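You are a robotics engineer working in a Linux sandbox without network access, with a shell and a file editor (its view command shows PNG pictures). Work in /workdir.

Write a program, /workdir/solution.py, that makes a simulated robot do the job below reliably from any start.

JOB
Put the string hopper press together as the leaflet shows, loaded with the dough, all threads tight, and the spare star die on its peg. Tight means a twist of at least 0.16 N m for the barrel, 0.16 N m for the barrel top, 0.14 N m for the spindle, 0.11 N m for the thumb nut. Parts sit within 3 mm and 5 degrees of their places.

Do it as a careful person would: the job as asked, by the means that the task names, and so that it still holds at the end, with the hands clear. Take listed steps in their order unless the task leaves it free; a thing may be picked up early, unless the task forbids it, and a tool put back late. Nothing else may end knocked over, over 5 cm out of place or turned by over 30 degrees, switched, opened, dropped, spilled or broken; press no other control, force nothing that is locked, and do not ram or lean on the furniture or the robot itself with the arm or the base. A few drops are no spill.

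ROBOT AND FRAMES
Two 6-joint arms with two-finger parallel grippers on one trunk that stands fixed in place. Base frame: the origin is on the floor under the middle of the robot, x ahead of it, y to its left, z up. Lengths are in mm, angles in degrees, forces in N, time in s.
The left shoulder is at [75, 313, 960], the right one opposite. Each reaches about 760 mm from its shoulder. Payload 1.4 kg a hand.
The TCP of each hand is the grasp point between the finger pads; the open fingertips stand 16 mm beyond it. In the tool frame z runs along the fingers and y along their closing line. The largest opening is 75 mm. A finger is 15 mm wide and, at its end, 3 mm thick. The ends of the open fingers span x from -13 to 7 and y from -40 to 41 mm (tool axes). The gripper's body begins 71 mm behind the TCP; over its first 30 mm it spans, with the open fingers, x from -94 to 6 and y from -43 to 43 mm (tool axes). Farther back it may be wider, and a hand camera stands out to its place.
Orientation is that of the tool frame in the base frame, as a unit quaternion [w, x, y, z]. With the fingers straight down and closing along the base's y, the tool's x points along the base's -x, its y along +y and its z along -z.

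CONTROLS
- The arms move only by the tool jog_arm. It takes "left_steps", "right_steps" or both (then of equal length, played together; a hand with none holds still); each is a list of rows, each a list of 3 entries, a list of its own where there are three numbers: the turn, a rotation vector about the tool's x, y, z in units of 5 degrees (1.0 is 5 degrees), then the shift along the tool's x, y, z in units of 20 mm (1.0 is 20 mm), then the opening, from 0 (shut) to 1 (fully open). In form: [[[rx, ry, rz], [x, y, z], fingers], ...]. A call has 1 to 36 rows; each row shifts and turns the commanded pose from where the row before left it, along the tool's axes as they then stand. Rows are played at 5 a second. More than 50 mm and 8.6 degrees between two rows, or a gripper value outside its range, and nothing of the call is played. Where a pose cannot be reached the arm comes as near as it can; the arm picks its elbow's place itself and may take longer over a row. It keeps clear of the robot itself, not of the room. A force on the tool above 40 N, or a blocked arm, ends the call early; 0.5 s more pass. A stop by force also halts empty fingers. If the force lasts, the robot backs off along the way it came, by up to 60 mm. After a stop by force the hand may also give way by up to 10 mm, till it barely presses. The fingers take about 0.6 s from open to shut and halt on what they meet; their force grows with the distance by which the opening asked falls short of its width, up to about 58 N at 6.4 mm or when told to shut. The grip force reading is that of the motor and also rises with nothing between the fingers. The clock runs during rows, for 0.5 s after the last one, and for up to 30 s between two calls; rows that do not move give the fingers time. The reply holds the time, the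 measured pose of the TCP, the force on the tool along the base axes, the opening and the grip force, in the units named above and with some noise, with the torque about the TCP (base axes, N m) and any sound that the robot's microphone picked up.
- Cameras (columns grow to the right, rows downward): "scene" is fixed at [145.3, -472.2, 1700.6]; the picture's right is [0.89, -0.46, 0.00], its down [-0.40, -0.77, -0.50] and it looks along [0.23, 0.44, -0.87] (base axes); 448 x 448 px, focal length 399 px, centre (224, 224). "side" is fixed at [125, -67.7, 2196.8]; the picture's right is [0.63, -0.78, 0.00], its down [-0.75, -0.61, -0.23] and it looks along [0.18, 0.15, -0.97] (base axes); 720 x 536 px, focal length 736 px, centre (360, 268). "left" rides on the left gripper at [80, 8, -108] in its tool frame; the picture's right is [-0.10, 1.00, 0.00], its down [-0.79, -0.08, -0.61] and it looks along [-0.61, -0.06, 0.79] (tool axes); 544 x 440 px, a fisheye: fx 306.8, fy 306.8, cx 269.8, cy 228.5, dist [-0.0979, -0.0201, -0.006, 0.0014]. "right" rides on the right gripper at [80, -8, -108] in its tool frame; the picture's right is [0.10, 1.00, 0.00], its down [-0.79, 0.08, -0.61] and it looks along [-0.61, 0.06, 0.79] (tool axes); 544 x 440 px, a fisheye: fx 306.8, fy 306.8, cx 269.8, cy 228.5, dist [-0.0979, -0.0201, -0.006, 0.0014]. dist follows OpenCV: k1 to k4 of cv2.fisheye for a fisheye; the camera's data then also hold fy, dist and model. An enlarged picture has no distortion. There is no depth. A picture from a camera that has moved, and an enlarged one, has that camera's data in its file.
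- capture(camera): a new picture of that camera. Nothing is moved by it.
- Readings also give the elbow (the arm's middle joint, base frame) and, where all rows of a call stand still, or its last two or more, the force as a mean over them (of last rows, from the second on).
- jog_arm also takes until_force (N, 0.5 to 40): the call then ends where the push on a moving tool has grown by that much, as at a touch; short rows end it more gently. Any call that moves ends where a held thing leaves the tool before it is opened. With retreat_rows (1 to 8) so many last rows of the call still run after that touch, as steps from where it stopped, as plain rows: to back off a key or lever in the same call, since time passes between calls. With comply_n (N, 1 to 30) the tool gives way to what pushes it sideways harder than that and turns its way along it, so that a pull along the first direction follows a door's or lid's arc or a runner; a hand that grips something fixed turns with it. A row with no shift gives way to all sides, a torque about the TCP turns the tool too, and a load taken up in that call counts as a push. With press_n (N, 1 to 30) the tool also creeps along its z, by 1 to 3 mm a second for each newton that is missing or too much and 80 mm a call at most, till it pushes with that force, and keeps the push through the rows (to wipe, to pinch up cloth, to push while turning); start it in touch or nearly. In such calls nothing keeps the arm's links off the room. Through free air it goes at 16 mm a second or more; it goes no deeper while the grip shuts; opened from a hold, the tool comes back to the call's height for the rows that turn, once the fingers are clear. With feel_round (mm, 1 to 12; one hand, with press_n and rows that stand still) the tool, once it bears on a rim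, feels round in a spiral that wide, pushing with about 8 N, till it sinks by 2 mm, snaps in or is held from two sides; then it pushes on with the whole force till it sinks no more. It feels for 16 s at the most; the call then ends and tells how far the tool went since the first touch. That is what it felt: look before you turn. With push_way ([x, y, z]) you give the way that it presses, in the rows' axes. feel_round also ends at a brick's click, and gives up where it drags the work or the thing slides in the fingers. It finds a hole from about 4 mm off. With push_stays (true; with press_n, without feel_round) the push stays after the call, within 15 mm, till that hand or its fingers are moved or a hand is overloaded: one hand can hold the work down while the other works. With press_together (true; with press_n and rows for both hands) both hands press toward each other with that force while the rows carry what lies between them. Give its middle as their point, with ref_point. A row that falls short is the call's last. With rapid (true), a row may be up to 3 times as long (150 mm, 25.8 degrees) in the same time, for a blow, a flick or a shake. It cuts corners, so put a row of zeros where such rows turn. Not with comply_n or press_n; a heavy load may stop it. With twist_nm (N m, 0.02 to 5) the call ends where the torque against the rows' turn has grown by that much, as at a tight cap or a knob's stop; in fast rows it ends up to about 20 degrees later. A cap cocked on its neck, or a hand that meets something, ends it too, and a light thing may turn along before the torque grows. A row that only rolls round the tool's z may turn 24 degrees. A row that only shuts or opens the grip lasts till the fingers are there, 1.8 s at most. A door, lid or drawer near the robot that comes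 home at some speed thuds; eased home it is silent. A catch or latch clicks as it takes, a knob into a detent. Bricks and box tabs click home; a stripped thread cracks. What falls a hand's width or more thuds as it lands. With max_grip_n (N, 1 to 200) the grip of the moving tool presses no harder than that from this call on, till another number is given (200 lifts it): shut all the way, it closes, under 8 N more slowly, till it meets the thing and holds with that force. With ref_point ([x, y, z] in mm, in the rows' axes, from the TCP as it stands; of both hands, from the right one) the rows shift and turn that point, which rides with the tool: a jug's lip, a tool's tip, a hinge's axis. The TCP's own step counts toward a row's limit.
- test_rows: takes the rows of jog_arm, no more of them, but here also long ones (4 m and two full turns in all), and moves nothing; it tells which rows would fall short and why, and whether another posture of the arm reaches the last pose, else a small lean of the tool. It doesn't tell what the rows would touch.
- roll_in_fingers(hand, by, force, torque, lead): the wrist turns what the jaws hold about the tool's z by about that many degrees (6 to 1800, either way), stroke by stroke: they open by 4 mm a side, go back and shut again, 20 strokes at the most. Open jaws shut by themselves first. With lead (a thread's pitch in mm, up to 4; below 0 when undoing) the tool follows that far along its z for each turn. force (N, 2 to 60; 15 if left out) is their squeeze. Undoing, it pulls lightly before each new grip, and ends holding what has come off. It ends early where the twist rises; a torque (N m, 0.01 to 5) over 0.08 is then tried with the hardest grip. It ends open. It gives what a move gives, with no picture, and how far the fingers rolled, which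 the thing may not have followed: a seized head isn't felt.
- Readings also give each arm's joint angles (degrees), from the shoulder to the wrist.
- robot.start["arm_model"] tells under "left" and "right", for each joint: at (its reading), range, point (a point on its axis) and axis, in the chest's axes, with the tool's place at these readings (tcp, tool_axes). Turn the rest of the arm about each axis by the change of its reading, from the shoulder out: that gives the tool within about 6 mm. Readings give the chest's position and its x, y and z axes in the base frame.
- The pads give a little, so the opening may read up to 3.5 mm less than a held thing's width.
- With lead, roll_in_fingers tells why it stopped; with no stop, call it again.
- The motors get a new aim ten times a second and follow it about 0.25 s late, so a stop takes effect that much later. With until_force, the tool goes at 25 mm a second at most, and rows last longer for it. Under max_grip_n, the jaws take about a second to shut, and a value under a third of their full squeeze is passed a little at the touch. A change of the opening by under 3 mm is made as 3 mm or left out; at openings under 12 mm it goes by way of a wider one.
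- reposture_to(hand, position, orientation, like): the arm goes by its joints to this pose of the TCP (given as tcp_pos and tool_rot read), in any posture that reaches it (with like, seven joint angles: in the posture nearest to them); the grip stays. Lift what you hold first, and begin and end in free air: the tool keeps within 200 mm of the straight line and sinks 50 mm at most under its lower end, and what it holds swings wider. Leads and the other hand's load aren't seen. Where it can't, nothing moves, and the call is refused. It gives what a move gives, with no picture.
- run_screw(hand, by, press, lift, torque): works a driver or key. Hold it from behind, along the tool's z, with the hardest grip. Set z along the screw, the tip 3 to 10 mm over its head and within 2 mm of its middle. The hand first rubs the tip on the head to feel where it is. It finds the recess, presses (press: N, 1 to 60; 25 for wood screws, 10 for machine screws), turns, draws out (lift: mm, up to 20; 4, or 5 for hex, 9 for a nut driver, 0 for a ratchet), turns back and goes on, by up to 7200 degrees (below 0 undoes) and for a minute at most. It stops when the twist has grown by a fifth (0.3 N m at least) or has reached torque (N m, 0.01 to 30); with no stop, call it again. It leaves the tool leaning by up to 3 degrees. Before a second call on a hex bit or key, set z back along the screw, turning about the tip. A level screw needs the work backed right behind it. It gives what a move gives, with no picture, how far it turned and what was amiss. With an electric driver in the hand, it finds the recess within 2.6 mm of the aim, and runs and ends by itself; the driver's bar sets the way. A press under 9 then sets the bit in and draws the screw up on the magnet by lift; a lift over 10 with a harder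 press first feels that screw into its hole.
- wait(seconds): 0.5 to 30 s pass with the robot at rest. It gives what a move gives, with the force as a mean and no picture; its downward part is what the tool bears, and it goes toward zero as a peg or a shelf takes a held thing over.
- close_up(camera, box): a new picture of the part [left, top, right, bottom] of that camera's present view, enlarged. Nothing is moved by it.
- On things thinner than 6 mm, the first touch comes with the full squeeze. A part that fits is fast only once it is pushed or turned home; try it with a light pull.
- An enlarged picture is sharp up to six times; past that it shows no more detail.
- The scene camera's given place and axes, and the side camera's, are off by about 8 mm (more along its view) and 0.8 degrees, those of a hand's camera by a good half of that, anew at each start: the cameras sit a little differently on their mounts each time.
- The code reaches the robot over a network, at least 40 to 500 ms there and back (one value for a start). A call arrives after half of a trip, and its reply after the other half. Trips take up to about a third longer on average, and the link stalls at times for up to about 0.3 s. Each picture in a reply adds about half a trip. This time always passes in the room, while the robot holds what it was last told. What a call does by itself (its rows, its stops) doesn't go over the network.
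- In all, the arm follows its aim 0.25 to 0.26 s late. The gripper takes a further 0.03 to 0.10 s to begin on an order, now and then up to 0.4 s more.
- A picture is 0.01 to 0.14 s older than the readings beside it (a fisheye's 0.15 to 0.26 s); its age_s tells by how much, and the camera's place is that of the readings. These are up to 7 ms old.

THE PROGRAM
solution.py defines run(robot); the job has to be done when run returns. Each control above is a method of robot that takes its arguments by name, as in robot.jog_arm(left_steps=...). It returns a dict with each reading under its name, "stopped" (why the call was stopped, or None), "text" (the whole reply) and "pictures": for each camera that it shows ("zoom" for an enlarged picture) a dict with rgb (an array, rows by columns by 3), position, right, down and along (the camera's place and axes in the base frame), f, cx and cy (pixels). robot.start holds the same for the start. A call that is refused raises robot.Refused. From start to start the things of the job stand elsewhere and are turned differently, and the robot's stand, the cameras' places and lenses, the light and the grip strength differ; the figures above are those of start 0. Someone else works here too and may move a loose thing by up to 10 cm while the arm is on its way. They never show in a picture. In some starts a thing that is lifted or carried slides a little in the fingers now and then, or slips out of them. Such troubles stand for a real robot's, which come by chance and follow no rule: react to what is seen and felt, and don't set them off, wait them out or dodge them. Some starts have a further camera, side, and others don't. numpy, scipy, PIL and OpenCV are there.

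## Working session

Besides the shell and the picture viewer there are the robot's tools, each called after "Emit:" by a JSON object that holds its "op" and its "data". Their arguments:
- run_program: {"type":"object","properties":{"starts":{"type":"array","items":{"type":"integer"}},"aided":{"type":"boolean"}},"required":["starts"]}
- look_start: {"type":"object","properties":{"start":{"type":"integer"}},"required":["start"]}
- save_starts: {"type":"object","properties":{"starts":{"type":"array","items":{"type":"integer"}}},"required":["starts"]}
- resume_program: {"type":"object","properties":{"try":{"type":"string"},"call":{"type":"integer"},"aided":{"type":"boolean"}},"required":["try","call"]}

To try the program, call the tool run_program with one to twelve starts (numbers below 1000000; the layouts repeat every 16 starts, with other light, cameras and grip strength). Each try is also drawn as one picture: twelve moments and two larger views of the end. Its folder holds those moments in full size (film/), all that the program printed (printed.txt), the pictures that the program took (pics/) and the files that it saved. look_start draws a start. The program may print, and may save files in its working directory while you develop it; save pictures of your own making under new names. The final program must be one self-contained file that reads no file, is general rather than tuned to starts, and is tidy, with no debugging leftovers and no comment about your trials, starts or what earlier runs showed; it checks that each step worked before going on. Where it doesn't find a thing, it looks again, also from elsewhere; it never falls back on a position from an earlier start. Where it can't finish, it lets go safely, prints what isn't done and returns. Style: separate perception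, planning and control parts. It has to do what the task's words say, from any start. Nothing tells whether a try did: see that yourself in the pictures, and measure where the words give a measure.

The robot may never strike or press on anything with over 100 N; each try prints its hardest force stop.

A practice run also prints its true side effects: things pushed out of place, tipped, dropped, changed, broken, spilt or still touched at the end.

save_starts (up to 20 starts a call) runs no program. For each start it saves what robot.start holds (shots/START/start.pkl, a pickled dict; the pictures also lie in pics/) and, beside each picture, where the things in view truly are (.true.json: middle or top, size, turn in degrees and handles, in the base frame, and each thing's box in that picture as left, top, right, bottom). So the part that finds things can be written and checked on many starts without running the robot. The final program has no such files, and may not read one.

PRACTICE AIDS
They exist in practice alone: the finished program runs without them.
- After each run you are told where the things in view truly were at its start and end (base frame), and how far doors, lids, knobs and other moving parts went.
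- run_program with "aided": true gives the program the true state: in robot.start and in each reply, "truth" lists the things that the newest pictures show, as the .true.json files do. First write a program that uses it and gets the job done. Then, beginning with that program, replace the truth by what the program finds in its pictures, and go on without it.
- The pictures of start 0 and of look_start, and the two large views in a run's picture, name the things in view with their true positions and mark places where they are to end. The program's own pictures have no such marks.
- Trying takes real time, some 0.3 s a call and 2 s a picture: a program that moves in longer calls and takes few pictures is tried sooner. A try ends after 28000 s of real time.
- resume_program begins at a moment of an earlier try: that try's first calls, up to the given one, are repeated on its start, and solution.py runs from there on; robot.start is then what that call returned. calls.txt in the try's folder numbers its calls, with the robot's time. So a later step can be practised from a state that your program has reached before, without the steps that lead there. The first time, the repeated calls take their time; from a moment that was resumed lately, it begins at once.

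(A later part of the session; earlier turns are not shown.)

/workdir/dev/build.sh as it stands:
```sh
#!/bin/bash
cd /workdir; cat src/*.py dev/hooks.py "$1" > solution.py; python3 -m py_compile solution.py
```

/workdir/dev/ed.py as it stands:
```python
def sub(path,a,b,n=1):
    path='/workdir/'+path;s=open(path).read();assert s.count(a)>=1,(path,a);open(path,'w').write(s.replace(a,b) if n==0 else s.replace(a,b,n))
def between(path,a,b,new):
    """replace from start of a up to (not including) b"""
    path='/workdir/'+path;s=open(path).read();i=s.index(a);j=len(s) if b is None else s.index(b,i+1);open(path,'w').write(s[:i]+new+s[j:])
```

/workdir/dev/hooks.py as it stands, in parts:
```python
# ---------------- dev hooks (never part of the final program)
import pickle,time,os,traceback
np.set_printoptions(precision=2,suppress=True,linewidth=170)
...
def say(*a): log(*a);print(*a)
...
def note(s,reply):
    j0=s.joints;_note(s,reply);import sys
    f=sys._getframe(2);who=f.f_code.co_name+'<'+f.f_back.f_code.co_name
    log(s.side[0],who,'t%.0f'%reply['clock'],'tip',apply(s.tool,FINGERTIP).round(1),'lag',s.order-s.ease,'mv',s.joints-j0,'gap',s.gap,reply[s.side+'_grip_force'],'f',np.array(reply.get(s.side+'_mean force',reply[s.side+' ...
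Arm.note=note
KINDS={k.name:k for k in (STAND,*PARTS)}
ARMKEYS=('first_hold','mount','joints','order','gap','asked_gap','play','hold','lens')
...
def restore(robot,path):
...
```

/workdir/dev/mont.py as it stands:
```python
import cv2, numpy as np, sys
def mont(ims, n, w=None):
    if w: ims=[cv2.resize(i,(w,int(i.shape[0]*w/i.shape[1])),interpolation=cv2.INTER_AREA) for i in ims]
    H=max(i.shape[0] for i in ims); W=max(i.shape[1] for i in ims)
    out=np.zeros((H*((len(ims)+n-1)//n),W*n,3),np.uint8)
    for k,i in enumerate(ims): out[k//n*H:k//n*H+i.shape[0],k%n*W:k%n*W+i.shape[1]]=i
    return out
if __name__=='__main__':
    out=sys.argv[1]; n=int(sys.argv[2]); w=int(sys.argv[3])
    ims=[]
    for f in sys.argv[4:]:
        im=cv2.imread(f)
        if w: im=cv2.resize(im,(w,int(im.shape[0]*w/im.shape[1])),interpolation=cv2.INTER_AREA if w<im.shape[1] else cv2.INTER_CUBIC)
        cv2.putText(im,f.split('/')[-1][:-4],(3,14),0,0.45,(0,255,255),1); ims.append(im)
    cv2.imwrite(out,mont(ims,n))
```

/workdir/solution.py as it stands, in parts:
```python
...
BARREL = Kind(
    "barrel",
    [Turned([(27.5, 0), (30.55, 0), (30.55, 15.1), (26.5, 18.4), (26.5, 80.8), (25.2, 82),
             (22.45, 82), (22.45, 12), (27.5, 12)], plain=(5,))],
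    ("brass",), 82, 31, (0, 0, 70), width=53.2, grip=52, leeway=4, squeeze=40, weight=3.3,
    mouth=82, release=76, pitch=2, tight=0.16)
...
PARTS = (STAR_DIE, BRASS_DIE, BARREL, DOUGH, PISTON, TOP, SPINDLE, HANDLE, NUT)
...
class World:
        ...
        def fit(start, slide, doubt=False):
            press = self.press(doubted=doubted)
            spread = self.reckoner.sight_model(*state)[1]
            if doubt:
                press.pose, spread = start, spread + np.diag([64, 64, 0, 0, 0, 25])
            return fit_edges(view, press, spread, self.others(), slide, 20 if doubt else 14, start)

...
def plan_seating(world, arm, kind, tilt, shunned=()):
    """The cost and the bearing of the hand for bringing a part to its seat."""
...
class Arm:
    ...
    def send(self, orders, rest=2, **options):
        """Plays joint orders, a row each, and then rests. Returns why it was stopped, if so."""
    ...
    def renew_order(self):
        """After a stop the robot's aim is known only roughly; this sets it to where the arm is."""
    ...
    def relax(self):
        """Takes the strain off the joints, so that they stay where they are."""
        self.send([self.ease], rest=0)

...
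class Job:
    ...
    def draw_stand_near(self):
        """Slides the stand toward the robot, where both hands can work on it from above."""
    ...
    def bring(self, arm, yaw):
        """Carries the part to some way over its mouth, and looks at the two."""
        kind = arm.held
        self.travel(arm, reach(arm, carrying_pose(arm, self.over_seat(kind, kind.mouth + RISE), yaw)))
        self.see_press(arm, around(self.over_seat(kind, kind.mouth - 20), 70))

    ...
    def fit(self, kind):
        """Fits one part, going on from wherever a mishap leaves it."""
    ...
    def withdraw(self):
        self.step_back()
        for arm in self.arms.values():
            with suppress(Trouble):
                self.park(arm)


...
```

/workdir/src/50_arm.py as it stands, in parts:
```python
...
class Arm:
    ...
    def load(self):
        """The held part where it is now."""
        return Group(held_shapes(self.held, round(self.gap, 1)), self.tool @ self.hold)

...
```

```bash
cd /workdir; cat src/10_geometry.py
```

```text
# ======================================================================
# Geometry
# ======================================================================

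UP = np.array([0.0, 0.0, 1.0])


def unit(v):
    v = np.asarray(v, float)
    return v / np.maximum(np.linalg.norm(v, axis=-1, keepdims=True), 1e-12)


def norm(v):
    return float(np.linalg.norm(v))


def wrap(angle, period=360.0):
    return (angle + period / 2) % period - period / 2


def rotation(vector):
    """Rotation matrix of a rotation vector in degrees."""
    return cv2.Rodrigues(np.radians(np.asarray(vector, float)))[0]


def rotation_vector(matrix):
    return Rotation.from_matrix(matrix[:3, :3]).as_rotvec(degrees=True)


def pose(position=(0, 0, 0), turn=(0, 0, 0)):
    """4 x 4 pose from a position and a rotation matrix or vector."""
    turn = np.asarray(turn, float)
    result = np.eye(4)
    result[:3, :3] = turn if turn.ndim == 2 else rotation(turn)
    result[:3, 3] = position
    return result


def upright(x, y, z, yaw=0.0):
    return pose((x, y, z), (0, 0, yaw))


def inverse(frame):
    return pose(-frame[:3, :3].T @ frame[:3, 3], frame[:3, :3].T)


def apply(frame, points):
    return np.asarray(points, float) @ frame[:3, :3].T + frame[:3, 3]


def shifted(frame, shift):
    return pose(frame[:3, 3] + shift, frame[:3, :3])


def turned(frame, turn, pivot):
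    """The frame turned by a rotation vector (base axes) about a point."""
    matrix = rotation(turn)
    return pose(pivot + matrix @ (frame[:3, 3] - pivot), matrix @ frame[:3, :3])


def nudged(frame, twist):
    """The frame shifted by twist[:3] and turned by twist[3:] about its origin."""
    return pose(frame[:3, 3] + twist[:3], rotation(twist[3:]) @ frame[:3, :3])


def difference(frame, reference):
    """The twist for which nudged(reference, twist) is the frame."""
    return np.r_[frame[:3, 3] - reference[:3, 3],
                 rotation_vector(frame[:3, :3] @ reference[:3, :3].T)]


def carry_twist(origin, point):
    """The matrix that turns a twist about the origin into the same motion told about the point."""
    matrix = np.eye(6)
    matrix[:3, 3:] = np.radians(np.cross(np.eye(3), point - origin)).T
    return matrix


def yaw_of(frame):
    return np.degrees(np.arctan2(frame[1, 0], frame[0, 0]))


def lean_of(frame):
    """Rotation vector that takes the vertical to the frame's z axis."""
    axis = np.cross(UP, frame[:3, 2])
    return unit(axis) * np.degrees(np.arctan2(norm(axis), frame[2, 2]))


def heading(angle):
    return np.array([np.cos(np.radians(angle)), np.sin(np.radians(angle)), 0.0])


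def bearing(vector):
    return np.degrees(np.arctan2(vector[1], vector[0]))


def spaced(length, step):
    count = max(1, int(round(length / step)))
    return (np.arange(count) + 0.5) / count


class Turned:
    """A solid of revolution; its profile (r, z) runs counter-clockwise round the material."""

    def __init__(self, profile, frame=None, plain=()):
        self.profile = np.array(profile, float)
        self.frame = np.eye(4) if frame is None else frame
        self.back = inverse(self.frame)
        self.rims = [p for i, p in enumerate(self.profile) if p[0] > 0 and i not in plain]
        self.walls = [(a, b) for a, b in zip(self.profile, np.roll(self.profile, -1, 0))
                      if a[0] + b[0] > 0]

    def edges(self, eye, step):
        """Points and tangents of the rims and of the outline as seen from the eye."""
        eye = apply(self.back, eye)
        points, tangents = [np.zeros((0, 3))], [np.zeros((0, 3))]
        for r, z in self.rims:
            angle = 2 * np.pi * spaced(2 * np.pi * r, min(step, r))
            cos, sin = np.cos(angle), np.sin(angle)
            points.append(np.c_[r * cos, r * sin, np.full_like(cos, z)])
            tangents.append(np.c_[-sin, cos, 0 * cos])
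        for (r0, z0), (r1, z1) in self.walls:
            if z1 - z0 < step:
                continue
            cosine = (r0 + (r0 - r1) * (z0 - eye[2]) / (z1 - z0)) / max(norm(eye[:2]), 1e-6)
            for side in (-1, 1) if abs(cosine) < 1 else ():
                out = heading(bearing(eye) + side * np.degrees(np.arccos(cosine)))
                a, b = out * r0 + UP * z0, out * r1 + UP * z1
                points.append(a + np.outer(spaced(norm(b - a), step), b - a))
                tangents.append(np.tile(unit(b - a), (len(points[-1]), 1)))
        return apply(self.frame, np.vstack(points)), np.vstack(tangents) @ self.frame[:3, :3].T

    def hides(self, points, eye):
        """Which of the points have this solid between them and the eye."""
        p = apply(self.back, points)
        sight = apply(self.back, eye) - p
        reach = np.linalg.norm(sight, axis=1)
        d = sight / reach[:, None]
        d[np.abs(d[:, 2]) < 1e-9, 2] = 1e-9
        hidden = np.zeros(len(p), bool)
        for (r0, z0), (r1, z1) in self.walls:
            if abs(z1 - z0) < 1e-6:
                t = (z0 - p[:, 2]) / d[:, 2]
                r = np.hypot(p[:, 0] + t * d[:, 0], p[:, 1] + t * d[:, 1])
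                hidden |= (t > 0.3) & (t < reach) & (r > min(r0, r1)) & (r < max(r0, r1) - 0.01)
                continue
            slope = (r1 - r0) / (z1 - z0)
            r = r0 - 0.02 * np.sign(z1 - z0) + slope * (p[:, 2] - z0)
            a = d[:, 0] ** 2 + d[:, 1] ** 2 - (slope * d[:, 2]) ** 2 + 1e-12
            b = p[:, 0] * d[:, 0] + p[:, 1] * d[:, 1] - r * slope * d[:, 2]
            square = b * b - a * (p[:, 0] ** 2 + p[:, 1] ** 2 - r * r)
            for sign in (-1, 1):
                t = (-b + sign * np.sqrt(np.maximum(square, 0))) / a
                z = p[:, 2] + t * d[:, 2]
                hidden |= ((square > 0) & (t > 0.3) & (t < reach)
                           & (z > min(z0, z1)) & (z < max(z0, z1)))
        return hidden

    def distance(self, points):
        """How far the points lie outside the solid (negative inside)."""
        p = apply(self.back, points)
        flat = np.c_[np.hypot(p[:, 0], p[:, 1]), p[:, 2]]
        nearest, inside = np.full(len(p), np.inf), np.zeros(len(p), bool)
        for a, b in self.walls:
            share = np.clip((flat - a) @ (b - a) / ((b - a) @ (b - a)), 0, 1)
            nearest = np.minimum(nearest, np.hypot(*(flat - a - np.outer(share, b - a)).T))
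            if a[1] != b[1]:
                share = (flat[:, 1] - a[1]) / (b[1] - a[1])
                inside ^= (((flat[:, 1] >= a[1]) != (flat[:, 1] >= b[1]))
                           & (flat[:, 0] < a[0] + share * (b[0] - a[0])))
        return np.where(inside, -nearest, nearest)

    def hulls(self):
        """Corners of convex pieces whose pictures together make up the solid's picture."""
        ring = np.array([heading(angle) for angle in range(0, 360, 15)])
        return [apply(self.frame, np.vstack([ring * r + UP * z for r, z in (a, b)]))
                for a, b in self.walls if b[1] > a[1]]


class Block:
    """The convex hull of some corners. Its edges are its outline and its sharp creases.

    seams are heights at which it goes on in another block, without an edge.
    """

    def __init__(self, corners, crease=40.0, seams=()):
        self.corners = np.array(corners, float)
        hull = ConvexHull(self.corners)
        self.planes = hull.equations
        pairs = [(f, g, np.delete(hull.simplices[f], k))
                 for f, row in enumerate(hull.neighbors) for k, g in enumerate(row) if g > f]
        pairs = [pair for pair in pairs
                 if not any((self.corners[pair[2], 2] == z).all() for z in seams)]
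        self.faces = np.array([pair[:2] for pair in pairs])
        self.ends = self.corners[np.array([pair[2] for pair in pairs])]
        normals = self.planes[self.faces, :3]
        self.sharp = (normals[:, 0] * normals[:, 1]).sum(1) < np.cos(np.radians(crease))

    def edges(self, eye, step):
        facing = (self.planes @ np.r_[eye, 1] > 0)[self.faces].sum(1)
        points, tangents = [np.zeros((0, 3))], [np.zeros((0, 3))]
        for a, b in self.ends[(facing == 1) | ((facing == 2) & self.sharp)]:
            if norm(b - a) > 0.4 * step:
                points.append(a + np.outer(spaced(norm(b - a), step), b - a))
                tangents.append(np.tile(unit(b - a), (len(points[-1]), 1)))
        return np.vstack(points), np.vstack(tangents)

    def hides(self, points, eye):
        start = points @ self.planes[:, :3].T + self.planes[:, 3] + 0.05
        rate = (eye - points) @ self.planes[:, :3].T
        t = -start / np.where(np.abs(rate) < 1e-9, 1e-9, rate)
        enter = np.where(rate < 0, t, 0).max(1)
        leave = np.where(rate >= 0, t, 1).min(1)
        return enter < leave

    def distance(self, points):
        return (points @ self.planes[:, :3].T + self.planes[:, 3]).max(1)

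    def hulls(self):
        return [self.corners]


class Lines:
    """Edges that belong to no solid of their own: a closed line through some corners."""

    def __init__(self, corners):
        self.corners = np.array(corners, float)

    def edges(self, eye, step):
        pairs = list(zip(self.corners, np.roll(self.corners, -1, 0)))
        points = [a + np.outer(spaced(norm(b - a), step), b - a) for a, b in pairs]
        tangents = [np.tile(unit(b - a), (len(p), 1)) for (a, b), p in zip(pairs, points)]
        return np.vstack(points), np.vstack(tangents)

    def hides(self, points, eye):
        return np.zeros(len(points), bool)

    def distance(self, points):
        return np.full(len(points), np.inf)

    def hulls(self):
        return []


class Group:
    """Shapes that stand together at some pose. Those of a blank group show no edges."""

    def __init__(self, shapes, frame=None, blank=False):
        self.shapes, self.blank = shapes, blank
        self.pose = np.eye(4) if frame is None else frame.copy()

    @property
    def position(self):
        return self.pose[:3, 3]

    def edges(self, eye, step):
        eye = apply(inverse(self.pose), eye)
        parts = [(np.zeros((0, 3)),) * 2]
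        parts += [shape.edges(eye, step) for shape in self.shapes if not self.blank]
        points, tangents = map(np.vstack, zip(*parts))
        return apply(self.pose, points), tangents @ self.pose[:3, :3].T

    def hides(self, points, eye):
        back = inverse(self.pose)
        points, eye = apply(back, points), apply(back, eye)
        hidden = np.zeros(len(points), bool)
        for shape in self.shapes:
            if not hidden.all():
                hidden[~hidden] = shape.hides(points[~hidden], eye)
        return hidden

    def distance(self, points):
        points = apply(inverse(self.pose), points)
        return np.min([np.full(len(points), np.inf),
                       *(shape.distance(points) for shape in self.shapes)], 0)

    def hulls(self):
        return [apply(self.pose, hull) for shape in self.shapes for hull in shape.hulls()]


def rod(a, b, radius):
    a, b = np.array(a, float), np.array(b, float)
    z = unit(b - a)
    x = unit(np.cross(z, [0.3, 1.0, 0.1]))
    profile = [(0, 0), (radius, 0), (radius, norm(b - a)), (0, norm(b - a))]
    return Turned(profile, pose(a, np.c_[x, np.cross(z, x), z]), plain=(1, 2))


def slab(x, y, z, length, width, radius, pieces=6):
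    """Corners of a level rectangle with rounded corners."""
    corners = []
    for quarter, (sx, sy) in enumerate(((1, 1), (-1, 1), (-1, -1), (1, -1))):
        centre = np.array([x + sx * (length / 2 - radius), y + sy * (width / 2 - radius), z])
        angles = np.linspace(0, 90, pieces + 1) if radius else [0]
        corners += [centre + radius * heading(90 * quarter + a) for a in angles]
    return corners


def box(x, y, z):
    """The block between these ranges along the three axes."""
    return Block([(a, b, c) for a in x for b in y for c in z])
```

```bash
cd /workdir/runs/048_start6; ls | grep -v "^v0" | head -40; awk -F'[][]' '$2>=108 && $2<=150' dev.log | cut -c1-230
```

```text
calls.txt
cp0037_prepare_.pkl
cp0059_draw_stand_near_.pkl
cp0069_take_die.pkl
cp0083_place_die.pkl
cp0084_fit_die.pkl
cp0092_take_die.pkl
cp0102_place_die.pkl
cp0103_fit_die.pkl
cp0113_take_barrel.pkl
dev.log
film
film.png
looks.pkl
pics
printed.txt
solution.py
[108] r follow<slide t204 tip [574.9 -83.7 787.7] lag [ 0.18  0.92  0.22 -0.29  0.07  0.16] mv [ 0.29  0.92  9.05 -9.26  0.02  0.07] gap 75.0 0.1 f [-2.2 -1.3  1.4] m [-0.02, 0.03, 0.01]
[109] r settle<take t205 tip [576.7 -83.1 787.8] lag [ 0.05 -0.08  0.1  -0.13 -0.49  0.05] mv [-0.05  0.08 -0.1  -0.36 -0.17 -0.05] gap 75.0 0.2 f [-6.6 -2.4 -1.1] m [0.0, -0.08, 0.03]
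[110] r settle<take t206 tip [575.2 -82.7 790. ] lag [ 0.03 -0.45  1.29 -0.79 -0.62 -0.01] mv [ 0.02  0.37 -1.19  1.36 -0.22  0.06] gap 75.0 0.0 f [ 3.3  1.8 -0.7] m [-0.06, 0.0, 0.03]
[111] fit fix_part sup 0.89 d [ 1.31 -1.73  0.32 -0.53 -0.64  0.  ] sd [0.07 0.07 0.08 0.07 0.08 0.01]
[112] r set_gap<grip t209 tip [574.5 -83.8 787.6] lag [ 0.06 -0.36  0.61 -0.33 -0.7   0.03] mv [-0.03 -0.08  0.68 -0.46  0.08 -0.04] gap 52.6 34.6 f [ 0.3 -0.1  0.1] m [-0.09, -0.06, 0.01]
[113] r follow<slide t211 tip [572.7 -85.3 800.3] lag [-0.02 -0.75 -1.01  0.44 -0.13 -0.13] mv [-0.11 -0.18 -2.62  3.53  0.08 -0.  ] gap 52.6 34.3 f [ 7.8  3.  -5.3] m [-0.03, 0.01, 0.01]
[113] WATCH take barrel  off [ 165. -198.] z 15 yaw 167 tilt 1 stand [379.  96.] 105 
[113] CHECKPOINT cp0113_take_barrel 113 real 215s
[114] r follow<travel t216 tip [388.2 106.1 882. ] lag [ 0.04  1.68 -0.52 -0.4  -0.06 -0.3 ] mv [ 26.04  -6.46  -9.24  21.29 -15.28 -50.82] gap 52.6 35.1 f [-0.6 -1.4 -1.5] m [-0.11, 0.14, 0.0]
[115] fit fit_hold sup 0.90 d [ 0.35  0.43 -0.15  0.51 -0.46  0.39] sd [0.1  0.13 0.15 0.16 0.11 1.74]
[115] fit fix_hand sup 0.96 d [-5.33 -3.39  0.53 -0.04  0.56 -0.13] sd [0.11 0.18 0.28 0.12 0.09 0.12]
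[115] WATCH bring barrel  off [1. 1.] z 105 yaw -115 tilt 1 stand [379.  96.] 105 
[116] r follow<slide t219 tip [390.3 104.3 862.4] lag [-0.11  1.08 -0.59 -0.26 -0.39 -0.25] mv [-0.14  0.37  3.41 -2.19 -0.34 -0.37] gap 52.6 35.0 f [ 1.2  1.5 -1.4] m [-0.11, 0.03, -0.07]
[117] r settle<line_up t220 tip [389.8 104.5 862.9] lag [-0.06 -0.17  0.52 -1.28 -0.   -0.06] mv [ 0.06  0.17 -0.52  0.32  0.    0.06] gap 52.6 34.9 f [-1.1 -1.3 -4. ] m [-0.06, 0.07, 0.0]
[118] r settle<line_up t221 tip [390.  104.2 862.5] lag [-0.02 -0.02  0.1  -0.75 -0.   -0.02] mv [-0.04 -0.16  0.41 -0.24 -0.   -0.04] gap 52.6 34.6 f [ 0.6  1.6 -2.9] m [-0.1, 0.08, 0.02]
[119] r settle<line_up t222 tip [390.6 105.7 864.6] lag [-0.09 -0.55  1.54 -1.79 -0.12 -0.13] mv [ 0.08  0.54 -1.44  0.64  0.12  0.11] gap 52.6 34.7 f [-2.3 -2.3 -3.6] m [-0.05, 0.03, -0.01]
[120] r settle<line_up t224 tip [391.  106.3 866.1] lag [-0.05  0.06  0.23 -0.81  0.25  0.  ] mv [ 0.05 -0.06 -0.23  0.05  0.12  0.  ] gap 52.6 34.7 f [ 3.9  4.5 -1.6] m [-0.06, 0.06, 0.06]
[121] r settle<line_up t225 tip [391.2 105.9 865.7] lag [-0.   -0.14  0.55 -0.99  0.41 -0.01] mv [-0.05  0.2  -0.32  0.23 -0.01  0.02] gap 52.6 35.0 f [-2.  -2.2 -4.5] m [-0.03, 0.07, -0.01]
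[122] r settle<line_up t226 tip [390.  105.8 865. ] lag [-0.1   0.62 -1.09  0.21 -0.    0.05] mv [ 0.1  -0.77  1.64 -0.87  0.   -0.07] gap 52.6 34.4 f [ 7.7  6.3 -1.8] m [-0.07, 0.13, 0.02]
[123] r settle<line_up t227 tip [392.9 107.  861.7] lag [-0.03  0.1  -0.87 -0.13  0.28  0.09] mv [-0.07  0.53 -0.21 -0.65  0.21 -0.03] gap 52.6 34.1 f [-2.5 -2.6 -4.4] m [0.02, 0.11, -0.03]
[124] r settle<line_up t228 tip [392.3 107.6 861.5] lag [-0.08  0.06 -0.82  0.01 -0.31  0.03] mv [ 0.05  0.04 -0.05 -0.01 -0.11  0.06] gap 52.6 34.4 f [-2.4 -2.3 -4.3] m [0.01, 0.03, 0.02]
[125] r settle<line_up t230 tip [392.2 106.6 866.6] lag [-0.02 -1.41  1.35 -1.2  -0.12 -0.05] mv [-0.05  0.52 -2.18  1.77  0.12  0.09] gap 52.6 34.4 f [ 1.   2.  -4.9] m [-0.06, 0.02, 0.0]
[126] fit fit_hold sup 0.91 d [ 0.4   0.37 -0.09  0.52 -0.44  0.38] sd [0.06 0.08 0.09 0.1  0.07 1.74]
[126] fit fix_hand sup 0.95 d [-0.16 -0.28  0.12  0.04  0.2  -0.21] sd [0.07 0.15 0.16 0.09 0.06 0.1 ]
[127] r settle<line_up t232 tip [392.3 106.5 865.4] lag [ 0.04  0.83 -0.03 -0.48 -0.01  0.14] mv [-0.04  0.13  0.03 -0.01  0.01 -0.14] gap 52.6 35.0 f [-0.8 -1.5 -1.2] m [-0.07, 0.06, -0.02]
[128] r settle<line_up t233 tip [391.1 107.3 865.7] lag [-0.1   1.26 -0.39 -0.43 -0.45 -0.  ] mv [ 0.14 -0.21  0.36 -0.19  0.01  0.14] gap 52.6 34.7 f [-1.1  0.1 -1. ] m [-0.12, 0.05, 0.02]
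[129] r settle<line_up t234 tip [392.6 107.8 866.7] lag [-0.11 -0.02  1.57 -1.46  0.12 -0.01] mv [ 0.01  0.86 -1.96  0.97  0.34  0.01] gap 52.6 34.6 f [ 6.7  6.6 -1.3] m [-0.1, 0.17, 0.01]
[130] r settle<line_up t235 tip [389.3 101.9 857.7] lag [-0.07  0.3   0.94 -0.89 -0.18 -0.04] mv [-0.04  0.64  0.62  0.73  0.17  0.  ] gap 52.6 34.8 f [ 4.   3.  -0.2] m [0.01, -0.07, 0.01]
[131] r settle<line_up t236 tip [390.3 103.7 860. ] lag [-0.21 -0.77  0.24 -0.7  -0.66 -0.36] mv [-0.3  -1.48  2.59 -2.07 -0.76 -0.22] gap 52.6 34.6 f [ 8.6  9.4 -0.9] m [-0.21, 0.06, -0.05]
[132] r settle<line_up t238 tip [390.6 105.3 861.2] lag [-0.08 -1.1   0.82 -1.22 -0.48 -0.12] mv [ 0.08  0.29 -0.82  0.27  0.    0.12] gap 52.6 35.4 f [-2.3 -1.6 -3.5] m [-0.11, -0.01, -0.01]
[133] r settle<line_up t239 tip [390.7 105.3 859.4] lag [-0.01  0.49 -1.33  0.21 -0.01  0.06] mv [ 0.01 -0.49  1.33 -0.94  0.01 -0.06] gap 52.6 34.5 f [-1.8 -2.4 -3.9] m [-0.02, 0.02, -0.01]
[134] r settle<line_up t240 tip [391.2 107.  859.9] lag [-0.08  0.44 -1.11 -0.46  0.01  0.02] mv [ 0.07  0.06 -0.21 -0.21 -0.01  0.04] gap 52.6 34.4 f [-3.6 -2.6 -5.1] m [-0.06, 0.09, -0.02]
[135] r settle<line_up t241 tip [391.9 106.3 860.6] lag [-0.    0.38 -0.84 -0.23  0.33  0.02] mv [-0.07  0.06 -0.27  0.23  0.12  0.01] gap 52.6 34.4 f [-1.9 -2.1 -4.2] m [-0.02, 0.07, -0.02]
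[136] fit fit_hold sup 0.90 d [ 0.24  1.13  0.02  1.27 -0.3   0.37] sd [0.06 0.07 0.08 0.09 0.07 1.75]
[136] fit fix_hand sup 0.95 d [-0.03  0.12 -0.19  0.02  0.06 -0.03] sd [0.06 0.14 0.15 0.08 0.06 0.09]
[137] r sink<enter t245 tip [389.8 103.3 857.3] lag [ 0.03  2.06 -1.23  0.1  -0.02 -0.02] mv [-0.03 -0.24  1.22 -0.17  0.02  0.01] gap 52.6 34.6 f [2.6 2.5 0.8] m [-0.1, -0.02, -0.01]
[138] fit fit_hold sup 0.91 d [ 0.24  1.14  0.03  1.3  -0.29  0.36] sd [0.06 0.07 0.08 0.09 0.07 1.75]
[138] fit fix_hand sup 0.94 d [-0.52 -1.24 -0.55 -0.07  0.06 -0.01] sd [0.06 0.14 0.14 0.07 0.05 0.08]
[139] r sink<enter t248 tip [388.2 102.8 860.7] lag [-0.06 -0.55 -0.8  -0.1  -0.01 -0.03] mv [ 0.06 -0.66  0.8   0.09  0.01  0.02] gap 52.6 34.8 f [-3.6 -2.9 -5.1] m [-0.03, 0.04, 0.03]
[140] r settle<line_up t249 tip [389.4 104.1 861. ] lag [-0.02 -0.03 -1.4   0.11  0.38 -0.12] mv [ 0.02 -0.76  1.4  -1.36  0.11  0.13] gap 52.6 35.3 f [-1.2 -0.5 -4.3] m [-0.02, 0.1, -0.04]
[141] r settle<line_up t250 tip [392.8 107.6 866.1] lag [-0.01 -0.76 -0.3  -0.59  0.38 -0.02] mv [-0.02  0.   -1.09 -0.18  0.07 -0.08] gap 52.6 34.5 f [ 4.7  3.7 -2.5] m [-0.09, 0.13, 0.02]
[142] r settle<line_up t252 tip [390.6 103.8 861.7] lag [ 0.01  0.67 -0.94  0.13 -0.17 -0.01] mv [-0.01  0.14  0.64  0.39  0.16 -0.02] gap 52.6 34.7 f [-8.8 -8.  -4.4] m [0.0, -0.11, 0.0]
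[143] r settle<line_up t253 tip [391.6 106.3 862. ] lag [-0.03  0.22 -1.32  0.07 -0.02 -0.07] mv [ 0.04 -0.21  0.38 -0.88 -0.13  0.07] gap 52.6 35.3 f [-0.7 -0.1 -3.5] m [-0.07, 0.03, 0.02]
[144] r settle<line_up t254 tip [389.1 102.7 860.6] lag [ 0.    0.05 -0.37 -0.29  0.25  0.05] mv [-0.   -0.06  0.36  0.64  0.14 -0.06] gap 52.6 34.8 f [-2.  -3.  -3.4] m [-0.01, 0.03, 0.03]
[145] r settle<line_up t255 tip [390.2 105.1 860.7] lag [-0.04  0.34 -0.91 -0.15  0.14 -0.01] mv [ 0.04 -0.28  0.55 -0.98 -0.13  0.07] gap 52.6 34.6 f [ 0.9  0.8 -2.8] m [-0.09, 0.1, 0.03]
[146] r settle<line_up t256 tip [391.1 104.9 861.1] lag [ 0.01 -0.31  0.43 -1.42  0.36  0.07] mv [-0.05  0.65 -1.34  0.81  0.11 -0.08] gap 52.6 35.4 f [-1.7 -2.8 -4.7] m [-0.07, 0.06, -0.01]
[147] r settle<line_up t258 tip [390.4 104.2 859.8] lag [-0.    0.17 -0.77  0.03 -0.    0.07] mv [ 0.01 -0.49  1.2  -0.6   0.   -0.  ] gap 52.6 34.8 f [ 0.8  0.7 -3.3] m [-0.06, -0.02, 0.0]
[148] r settle<line_up t259 tip [391.8 106.1 860.1] lag [-0.02  0.22 -0.84 -0.05  0.   -0.03] mv [ 0.02 -0.04  0.07 -0.63 -0.01  0.11] gap 52.6 34.9 f [-0.7 -0.7 -3.8] m [-0.05, 0.02, -0.02]
[149] r settle<line_up t260 tip [391.7 105.  860.1] lag [ 0.05  0.23 -0.85  0.17  0.   -0.09] mv [-0.07 -0.02  0.01  0.24  0.    0.06] gap 52.6 34.5 f [-8.  -7.7 -4.4] m [0.0, -0.07, -0.01]
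[150] r settle<line_up t261 tip [391.7 105.9 861. ] lag [-0.01 -0.09 -0.05 -0.78 -0.4   0.  ] mv [ 0.06  0.32 -0.8   0.37 -0.   -0.09] gap 52.6 34.2 f [-3.8 -3.1 -4.9] m [-0.05, 0.03, 0.04]
```

```bash
cd /workdir/runs/048_start6; sed -n 114,128p calls.txt | cut -c1-300; cd /workdir/dev; cat > t12.py <<'E'
from core import *
import pickle
d=pickle.load(open('../runs/048_start6/cp0113_take_barrel.pkl','rb'))
for h,(a,held) in d['arms'].items(): print(h,a['joints'],held,a['hold'])
print(d['rk'][2])
print(d['start']['arm_model']['right'])
E
python3 t12.py; cat core.py | head -40
```

```text
114 216.2 s jog_arm
115 216.5 s close_up
116 218.8 s jog_arm
117 220.0 s jog_arm
118 221.2 s jog_arm
119 222.4 s jog_arm
120 223.6 s jog_arm
121 224.8 s jog_arm
122 226.0 s jog_arm
123 227.3 s jog_arm
124 228.5 s jog_arm
125 229.7 s jog_arm
126 230.0 s close_up
127 231.5 s jog_arm
128 232.7 s jog_arm
left [-22.89  -0.29 108.21  65.38  89.8    3.63] None [[-1.    0.    0.    0.24]
 [ 0.    1.    0.01 -0.03]
 [-0.    0.01 -1.   15.83]
 [ 0.    0.    0.    1.  ]]
right [20.64 66.77 41.89 59.11 88.    2.1 ] barrel [[-0.94  0.   -0.34 16.89]
 [ 0.    1.    0.   -0.21]
 [ 0.34  0.   -0.94 66.34]
 [ 0.    0.    0.    1.  ]]
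[[ -0.26  -0.96   0.   391.37]
 [  0.96  -0.26  -0.   108.74]
 [  0.     0.     1.   724.65]
 [  0.     0.     0.     1.  ]]
{'at': [-28.65, 5.17, 0.0, 96.73, 77.78, 90.98, -28.45], 'range': [[-148.0, 173.0], [-88.0, 118.0], [0.0, 0.0], [2.0, 175.0], [-88.0, 88.0], [2.0, 178.0], [-118.0, 118.0]], 'point': [[60.0, -300.0, -40.9], [77.6, -309.6, 0.0], [77.6, -309.6, 0.0], [98.5, -321.0, 262.9], [319.7, -441.9, 271.1], [354.7, -461.0, 197.3], [319.9, -442.7, 161.8]], 'axis': [[0.0, 0.0, 1.0], [0.4795, 0.8776, 0.0], [0.0, 0.0, 0.0], [0.4795, 0.8776, 0.0], [0.4795, 0.8776, 0.0], [-0.8776, 0.4795, -0.0056], [-0.0033, -0.0176, -0.9998]], 'slides': [False, False, False, False, False, False, False], 'tcp': [275.5, -444.9, 31.0], 'tool_axes': [[-1.0, 0.0036, 0.0032], [0.0035, 0.9998, -0.0177], [-0.0033, -0.0176, -0.9998]]}
import glob,os,sys,pickle,json,time
_d=os.path.dirname(os.path.abspath(__file__))
for _f in sorted(glob.glob(_d+'/../src/*.py')): exec(compile(open(_f).read(),_f,'exec'))
np.set_printoptions(precision=2,suppress=True,linewidth=170)
from mont import mont
def overlay(view,bodies,scale=1,flip=True):
    im=cv2.resize(view.rgb[...,::-1],None,fx=scale,fy=scale,interpolation=cv2.INTER_CUBIC)
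    for b in bodies:
        o=Outline(view,b,[x for x in [*view.screens,*bodies] if x is not b])
        if len(o)<1: continue
        _,px,n=o.place();way,w=o.offsets(3)
        for p,a,b in zip(px,way,w):
            cv2.circle(im,tuple(np.round(((p+0.5)*scale-0.5)*16).astype(int)),int(16*0.9),(255,255,0) if b>0 and abs(a)<1.5 else (255,0,255),-1,cv2.LINE_AA,4)
    return im[::-1,::-1].copy() if flip else im
def tool_of(r,h):
    q=r[h+'_tool_rot'];return pose(r[h+'_tcp_pos'],Rotation.from_quat([*q[1:],q[0]]).as_matrix())
TRUE={'stand':'press stand','dough':'dough roll'}
```

```bash
cd /workdir/runs/048_start6; awk -F'[][]' '$2>=32 && $2<=62' dev.log | cut -c1-200 | grep -v " fit fit_hold"
```

```text
[32] fit fix_hand sup 0.49 d [-2.01 -3.08 -4.09 -0.38  0.35 -0.06] sd [0.8  0.7  0.63 0.22 0.23 0.2 ]
[32] fit fix_hand sup 0.63 d [-0.15 -1.93 -1.22 -0.11  0.08  0.26] sd [1.08 0.85 0.8  0.22 0.24 0.51]
[32] fit fix_hand sup 0.62 d [ 0.06 -1.8  -1.24 -0.11  0.08  0.18] sd [1.05 0.81 0.78 0.22 0.24 0.5 ]
[32] fit fix_hand sup 0.59 d [-0.27 -4.59 -0.91 -0.11  0.04  1.64] sd [0.8  0.75 0.68 0.22 0.22 0.5 ]
[32] fit fix_hand sup 0.57 d [-1.75 -5.15  0.03  0.01 -0.   -2.51] sd [0.94 0.86 0.74 0.21 0.24 0.64]
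[32] fit fix_hand sup 0.50 d [-0.83 -3.82 -1.14 -0.12  0.09  2.62] sd [1.02 0.94 0.8  0.23 0.23 0.88]
[32] fit fix_hand sup 0.51 d [-0.91 -4.08 -0.68 -0.03  0.06 -1.3 ] sd [1.05 0.91 0.8  0.23 0.24 0.86]
[32] fit fix_hand sup 0.62 d [-14.48 -14.56  -1.3   -0.11   0.09   0.04] sd [0.95 0.78 0.74 0.23 0.24 0.44]
[33] r follow<travel t72 tip [352.5  59.1 943.4] lag [ 0.21  0.58 -0.53  0.51 -0.63 -0.41] mv [  7.78   5.67 -31.05  35.49  -1.81 -23.74] gap 75.0 0.0 f [-3.6 -4.9 -1.9] m [0.01, -0.09, -0.06]
[35] r follow<travel t75 tip [ 459.1 -149.4  961.9] lag [-0.33  0.61 -1.08  0.86 -0.6  -0.71] mv [-30.5    4.24  -9.65  16.94  -0.05  -0.38] gap 75.0 0.0 f [-5.  -0.4 -3. ] m [-0.03, -0.1, -0.1]
[36] CLAIMS star die 0.92(12) brass die 0.77(15) barrel 0.81(30) dough 0.76(16) piston 0.94(26) barrel top 0.82(16) spindle 0.54(32) cross handle 0.83(28) thumb nut 0.82(28)
[37] r follow<travel t80 tip [ 303.1 -416.   955.6] lag [-0.14 -0.51  0.27 -0.19 -0.22 -0.31] mv [-46.11 -36.46  52.2  -14.03   1.42   2.16] gap 75.0 0.1 f [ 4.7 -1.8  1.5] m [-0.01, 0.08, -0.07]
[37] WATCH prepare None  None 
[37] CHECKPOINT cp0037_prepare_ 37 real 84s
[38] l follow<travel t85 tip [497.6 132.6 831.8] lag [ 0.18  0.67 -0.41 -0.21  0.2   0.06] mv [ 46.49  49.17 -43.44  -7.31  -1.35   1.04] gap 75.0 0.0 f [-9.7  4.2 -1.1] m [0.01, -0.02, 0.0]
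[39] fit fix_hand sup 0.18 d [ 4.72  2.21  0.76 -0.01 -0.04 -0.15] sd [0.31 0.19 0.32 0.13 0.17 0.23]
[39] fit fix_hand sup 0.21 d [ 7.49  3.03  0.45  0.02  0.04 -2.8 ] sd [0.28 0.18 0.31 0.14 0.16 0.16]
[39] fit fix_hand sup 0.94 d [14.12 13.79 -0.02 -0.2   0.05 -0.05] sd [0.08 0.04 0.08 0.03 0.05 0.05]
[39] fit fix_hand sup 0.94 d [14.12 13.79 -0.02 -0.2   0.05 -0.05] sd [0.08 0.04 0.08 0.03 0.05 0.05]
[40] l relax<step_back t87 tip [497.6 133.  832.1] lag [ 0.04 -0.01  0.07 -0.06  0.01  0.04] mv [-0.04  0.01 -0.07  0.06 -0.01 -0.04] gap 75.0 0.0 f [-1.5  1.2 -0.6] m [-0.01, -0.04, 0.0]
[41] l set_gap<step_back t88 tip [497.6 133.  832.1] lag [ 0.04 -0.01  0.07 -0.06  0.01  0.04] mv [0. 0. 0. 0. 0. 0.] gap 75.0 0.2 f [-0.8  0.6 -0.2] m [-0.01, -0.01, 0.01]
[42] l follow<slide t90 tip [492.8 135.5 858.7] lag [ 0.02 -0.94 -1.13  0.87 -0.05 -0.09] mv [-0.13 -2.27 -1.71  4.35  0.03 -0.03] gap 75.0 0.1 f [-0.3  0.4 -2.9] m [0.0, -0.03, -0.01]
[42] WATCH step_back None  None 
[43] l follow<travel t92 tip [508.1 148.8 830.7] lag [-0.21  0.78 -0.71 -0.45  0.42 -0.18] mv [-2.08  4.65 -2.26 -1.98  0.48 -0.37] gap 75.0 0.0 f [-5.9  1.9  0. ] m [0.0, 0.1, 0.04]
[44] fit fix_hand sup 0.97 d [ 0.25  1.09  0.33  0.11 -0.06  0.11] sd [0.07 0.04 0.08 0.04 0.05 0.05]
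[45] l follow<slide t95 tip [514.4 146.6 807.5] lag [-0.18  0.65 -0.18 -0.72  0.23  0.12] mv [ 0.01  2.88 -0.09 -2.88  0.13  0.  ] gap 75.0 0.2 f [-6.4  2.   0.4] m [0.01, 0.05, -0.03]
[46] l settle<drag_stand t96 tip [517.3 145.8 803.7] lag [-0.05  0.65  0.1  -0.18  0.51 -0.05] mv [ 0.05  0.52 -0.1  -0.85  0.2   0.05] gap 75.0 0.1 f [-11.7   4.1  -0.6] m [-0.07, -0.03, -0.02]
[47] l set_gap<grip t98 tip [517.5 146.4 803.5] lag [-0.07  0.58  0.2  -0.24  0.29  0.06] mv [ 0.02  0.07 -0.09  0.07  0.22 -0.11] gap 53.8 47.2 f [-2.7  0.7  1.3] m [0.03, -0.07, -0.01]
[48] l pull<drag_stand t100 tip [505.3 145.9 803.1] lag [ 3.05  0.28  2.24 12.09 -5.9   2.2 ] mv [ 0.7  -3.66  6.85 -3.5  -0.19  0.94] gap 53.8 47.0 f [15.6  3.1  0.7] m [-0.23, -0.19, -0.04]
[49] l pull<drag_stand t101 tip [489.3 141.7 802.7] lag [ 3.01  0.22  2.27 11.93 -6.81  1.02] mv [ 1.49 -3.02  5.67 -2.21  1.33  2.46] gap 53.6 46.5 f [14.7  3.6 -0.8] m [0.09, -0.16, 0.15]
[50] l pull<drag_stand t103 tip [475.1 136.9 803. ] lag [ 2.88 -0.02  2.56 11.75 -7.73  1.35] mv [ 1.46 -2.66  4.9  -2.12  0.66  0.25] gap 53.6 45.3 f [13.8  2.6 -0.9] m [-0.02, -0.34, -0.03]
[51] l pull<drag_stand t104 tip [451.9 134.3 801.6] lag [ 3.02  0.31  1.61 10.96 -7.68  1.28] mv [ 1.14 -3.13  5.85 -1.37 -0.58  1.3 ] gap 53.4 45.3 f [11.1  4.1 -3.5] m [-0.2, -0.06, 0.22]
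[52] l pull<drag_stand t106 tip [426.8 130.4 801.1] lag [ 2.99  0.15  1.33  8.14 -7.25  0.49] mv [ 1.49 -2.18  4.14  0.48 -0.46  2.09] gap 53.0 42.9 f [11.1  5.   1.4] m [-0.23, -0.03, 0.28]
[53] l pull<drag_stand t107 tip [415.7 123.6 801. ] lag [ 2.78 -0.22  1.35  6.78 -7.5   0.13] mv [ 1.69 -2.01  3.64 -2.2   0.63  1.32] gap 53.0 42.7 f [14.8  2.9  1.1] m [-0.2, 0.04, 0.16]
[54] l pull<drag_stand t108 tip [409.6 120.6 802.1] lag [ 3.14 -0.5   1.61  6.24 -8.11  0.45] mv [ 1.06 -2.16  3.36 -2.53  0.78  0.78] gap 53.0 42.5 f [12.4  4.3  0.8] m [-0.14, 0.12, 0.28]
[55] l pull<drag_stand t110 tip [390.6 107.3 800.8] lag [ 2.44 -0.74  1.35  5.95 -7.44  0.47] mv [ 2.5  -2.11  3.85 -2.   -0.82  1.61] gap 53.0 42.6 f [13.   2.2 -1.9] m [-0.01, 0.08, 0.17]
[56] l pull<drag_stand t112 tip [394.6 107.5 800.3] lag [ 0.14 -0.08  0.03  0.76 -0.4  -0.06] mv [-0.14  0.08 -0.03 -0.76  0.4   0.06] gap 53.0 42.4 f [1.8 0.  0.3] m [-0.16, 0.07, 0.0]
[57] l set_gap<drag_stand t114 tip [394.5 107.6 800.2] lag [ 0.17 -0.14  0.12  0.62 -0.35 -0.04] mv [-0.02  0.06 -0.1   0.14 -0.04 -0.02] gap 75.0 0.1 f [-0.6  0.7 -0.2] m [0.04, -0.13, 0.05]
[58] l follow<slide t116 tip [388.5 110.2 837.4] lag [ 0.18 -1.5  -0.12  0.03  0.07  0.19] mv [-0.01 -4.01 -2.59  7.32 -0.04 -0.01] gap 75.0 0.0 f [ 0.   0.8 -3.2] m [-0.04, -0.05, -0.02]
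[59] fit fix_hand sup 0.63 d [ 6.77 -3.79  1.31 -0.14 -0.14  0.98] sd [0.18 0.17 0.17 0.12 0.12 0.27]
[59] fit fix_hand sup 0.38 d [ 1.9  -2.28 -0.15  0.04 -0.05  1.91] sd [0.23 0.2  0.32 0.16 0.14 0.24]
[59] fit fix_hand sup 0.62 d [ 6.88 -3.87  1.27 -0.2  -0.2   1.66] sd [0.19 0.16 0.17 0.11 0.12 0.24]
[59] fit fix_hand sup 0.55 d [ 6.81 -3.83  1.3  -0.17 -0.17  0.05] sd [0.26 0.21 0.19 0.15 0.16 0.4 ]
[59] fit fix_hand sup 0.97 d [ 6.93 -3.89  1.33 -0.22 -0.27 -0.3 ] sd [0.07 0.06 0.11 0.05 0.06 0.06]
[59] fit fix_hand sup 0.97 d [ 6.94 -3.88  1.34 -0.25 -0.25 11.7 ] sd [0.07 0.06 0.11 0.05 0.06 0.06]
[59] WATCH draw_stand_near None  None 
[59] CHECKPOINT cp0059_draw_stand_near_ 59 real 117s
[60] l follow<travel t122 tip [419.3 430.3 770.1] lag [-0.1   0.76  0.53 -0.59 -0.3  -0.19] mv [-49.27   6.18   7.6  -14.81  -1.13 -10.  ] gap 69.0 0.1 f [ 0.5 -0.2  2.9] m [0.0, 0.11, 0.02]
[61] fit fix_part sup 0.98 d [-0.43  9.21 -3.24  0.14 -0.23 -0.  ] sd [0.1  0.04 0.14 0.14 0.14 0.01]
[62] l settle<take t124 tip [421.2 441.5 767.6] lag [-0.31  0.46 -0.38 -0.37 -0.42 -0.46] mv [-1.49  0.96 -0.91 -0.36 -0.21 -1.36] gap 69.0 0.0 f [-4.8 -2.6  0.9] m [0.03, 0.01, 0.04]
```

View /workdir/runs/048_start6/film.png

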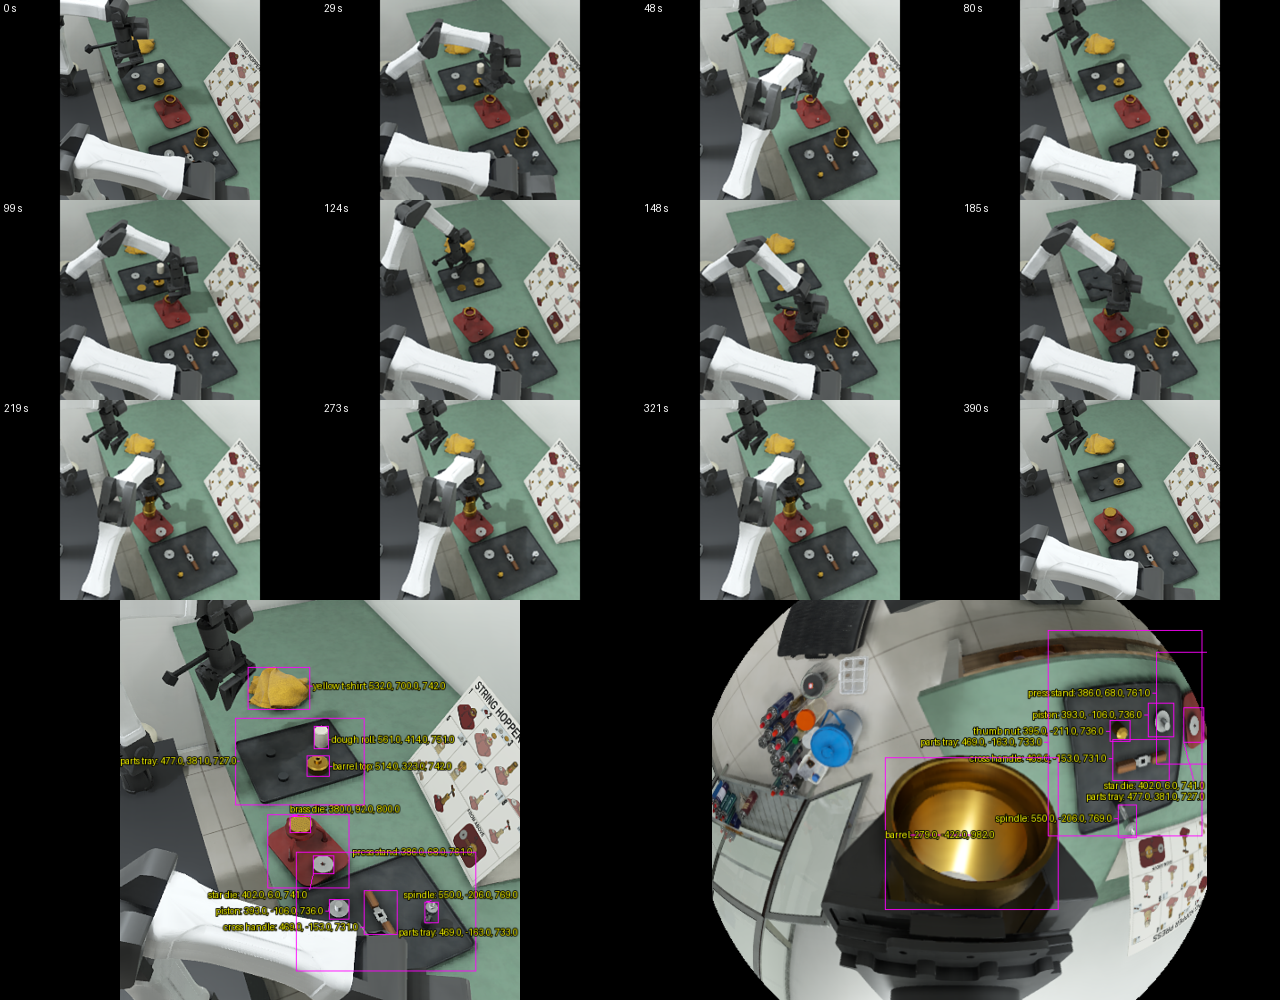

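```bash
cd /workdir; cat dev/build.sh; cat > dev/res.sh <<'E'
#!/bin/bash
# usage: dev/res.sh runs/X/cpNNNN_....pkl [last part word]  -> solution.py goes on from that checkpoint
cat > /workdir/dev/res_driver.py <<P
@guarded
def run(robot):
    job=restore(robot,'/workdir/$1');last='$2'
    todo=[k for k in PARTS if k not in job.world.fitted]
    if '_place_' in '$1': todo=[list(job.world.fitted)[-1]]+todo
    try:
        if '_prepare_' in '$1': job.draw_stand_near()
        for k in todo:
            job.fit(k)
            if last and k.name.endswith(last): break
    except (Trouble,robot.Refused) as t: say('Stopped',t)
    job.withdraw();say('calls',CALLS[0])
P
/workdir/dev/build.sh dev/res_driver.py
E
chmod +x dev/res.sh
python3 - <<'E'
import sys;sys.path.insert(0,'/workdir/dev')
from ed import *
sub('dev/hooks.py',"""'m',reply[s.side+'_moment'])""","""'m',reply[s.side+'_moment'])
    RAW.write(json.dumps([CALLS[0],s.side,who,reply[s.side+'_joint angles'],reply[s.side+'_tcp_pos'],reply[s.side+'_tool_rot'],s.order.round(3).tolist(),s.joints.round(3).tolist()])+'\\n')""")
sub('dev/hooks.py',"import pickle,time,os,traceback","import pickle,time,os,traceback,json\nRAW=open('raw.log','w',buffering=1)")
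E
cat > dev/x50.py <<'E'
@guarded
def run(robot):
    job=restore(robot,'/workdir/runs/048_start6/cp0113_take_barrel.pkl');arm=job.arms['right']
    yaw=plan_seating(job.world,arm,BARREL,20)[1]
    job.bring(arm,yaw)
    for i in range(6): arm.send([arm.order],rest=0)
    for i in range(3): arm.relax()
    arm.renew_order()
    for i in range(3): arm.send([arm.order],rest=0)
E
dev/build.sh dev/x50.py
```

```text
#!/bin/bash
cd /workdir; cat src/*.py dev/hooks.py "$1" > solution.py; python3 -m py_compile solution.py
```

Emit:
{"op": "resume_program", "data": {"try": "048_start6", "call": 113, "aided": true}}

```text
start 6: the program ran to its end; ended at 231 s after 15 calls; force stops 0; side effects: press barrel is still touched; picture: runs/049_start6/film.png
truly, at the start (base frame, mm): press stand middle [500.0, 110.0, 761.0], turned 93.0 degrees; brass die middle [412.0, 320.0, 735.0], turned -89.0 degrees; star die middle [411.0, 425.0, 735.0], turned -89.0 degrees; dough roll middle [561.0, 414.0, 751.0], turned -116.0 degrees; piston middle [393.0, -106.0, 736.0], turned -88.0 degrees; cross handle middle [469.0, -153.0, 731.0], turned -88.0 degrees; barrel middle [547.0, -101.0, 765.0], turned -88.0 degrees; barrel top middle [514.0, 323.0, 742.0], turned -18.0 degrees; spindle middle [550.0, -206.0, 769.0], turned -88.0 degrees; thumb nut middle [395.0, -211.0, 736.0], turned -88.0 degrees; parts tray middle [477.0, 381.0, 727.0], turned -89.0 degrees; parts tray middle [469.0, -163.0, 733.0], turned -88.0 degrees
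truly, at the end (base frame, mm): press stand middle [385.0, 72.0, 761.0], turned 105.0 degrees; brass die middle [379.0, 96.0, 800.0], turned -123.0 degrees; star die middle [400.0, 10.0, 741.0], turned -146.0 degrees; dough roll middle [561.0, 414.0, 751.0], turned -116.0 degrees; piston middle [393.0, -106.0, 736.0], turned -88.0 degrees; cross handle middle [469.0, -153.0, 731.0], turned -88.0 degrees; barrel middle [373.0, 90.0, 862.0], turned -10.0 degrees; barrel top middle [514.0, 323.0, 742.0], turned -18.0 degrees; spindle middle [550.0, -206.0, 769.0], turned -88.0 degrees; thumb nut middle [395.0, -211.0, 736.0], turned -88.0 degrees; parts tray middle [477.0, 381.0, 727.0], turned -89.0 degrees; parts tray middle [469.0, -163.0, 733.0], turned -88.0 degrees; yellow t-shirt middle [532.0, 700.0, 742.0], its own corners (two of the hem, then the upper outer ends) [[481.0, 676.0, 723.0], [536.0, 706.0, 722.0], [565.0, 638.0, 721.0], [488.0, 815.0, 721.0]], the middle of its top edge [578.0, 735.0, 722.0], 22% lying open; leaflet middle [820.0, 28.0, 853.0], turned -99.0 degrees
```

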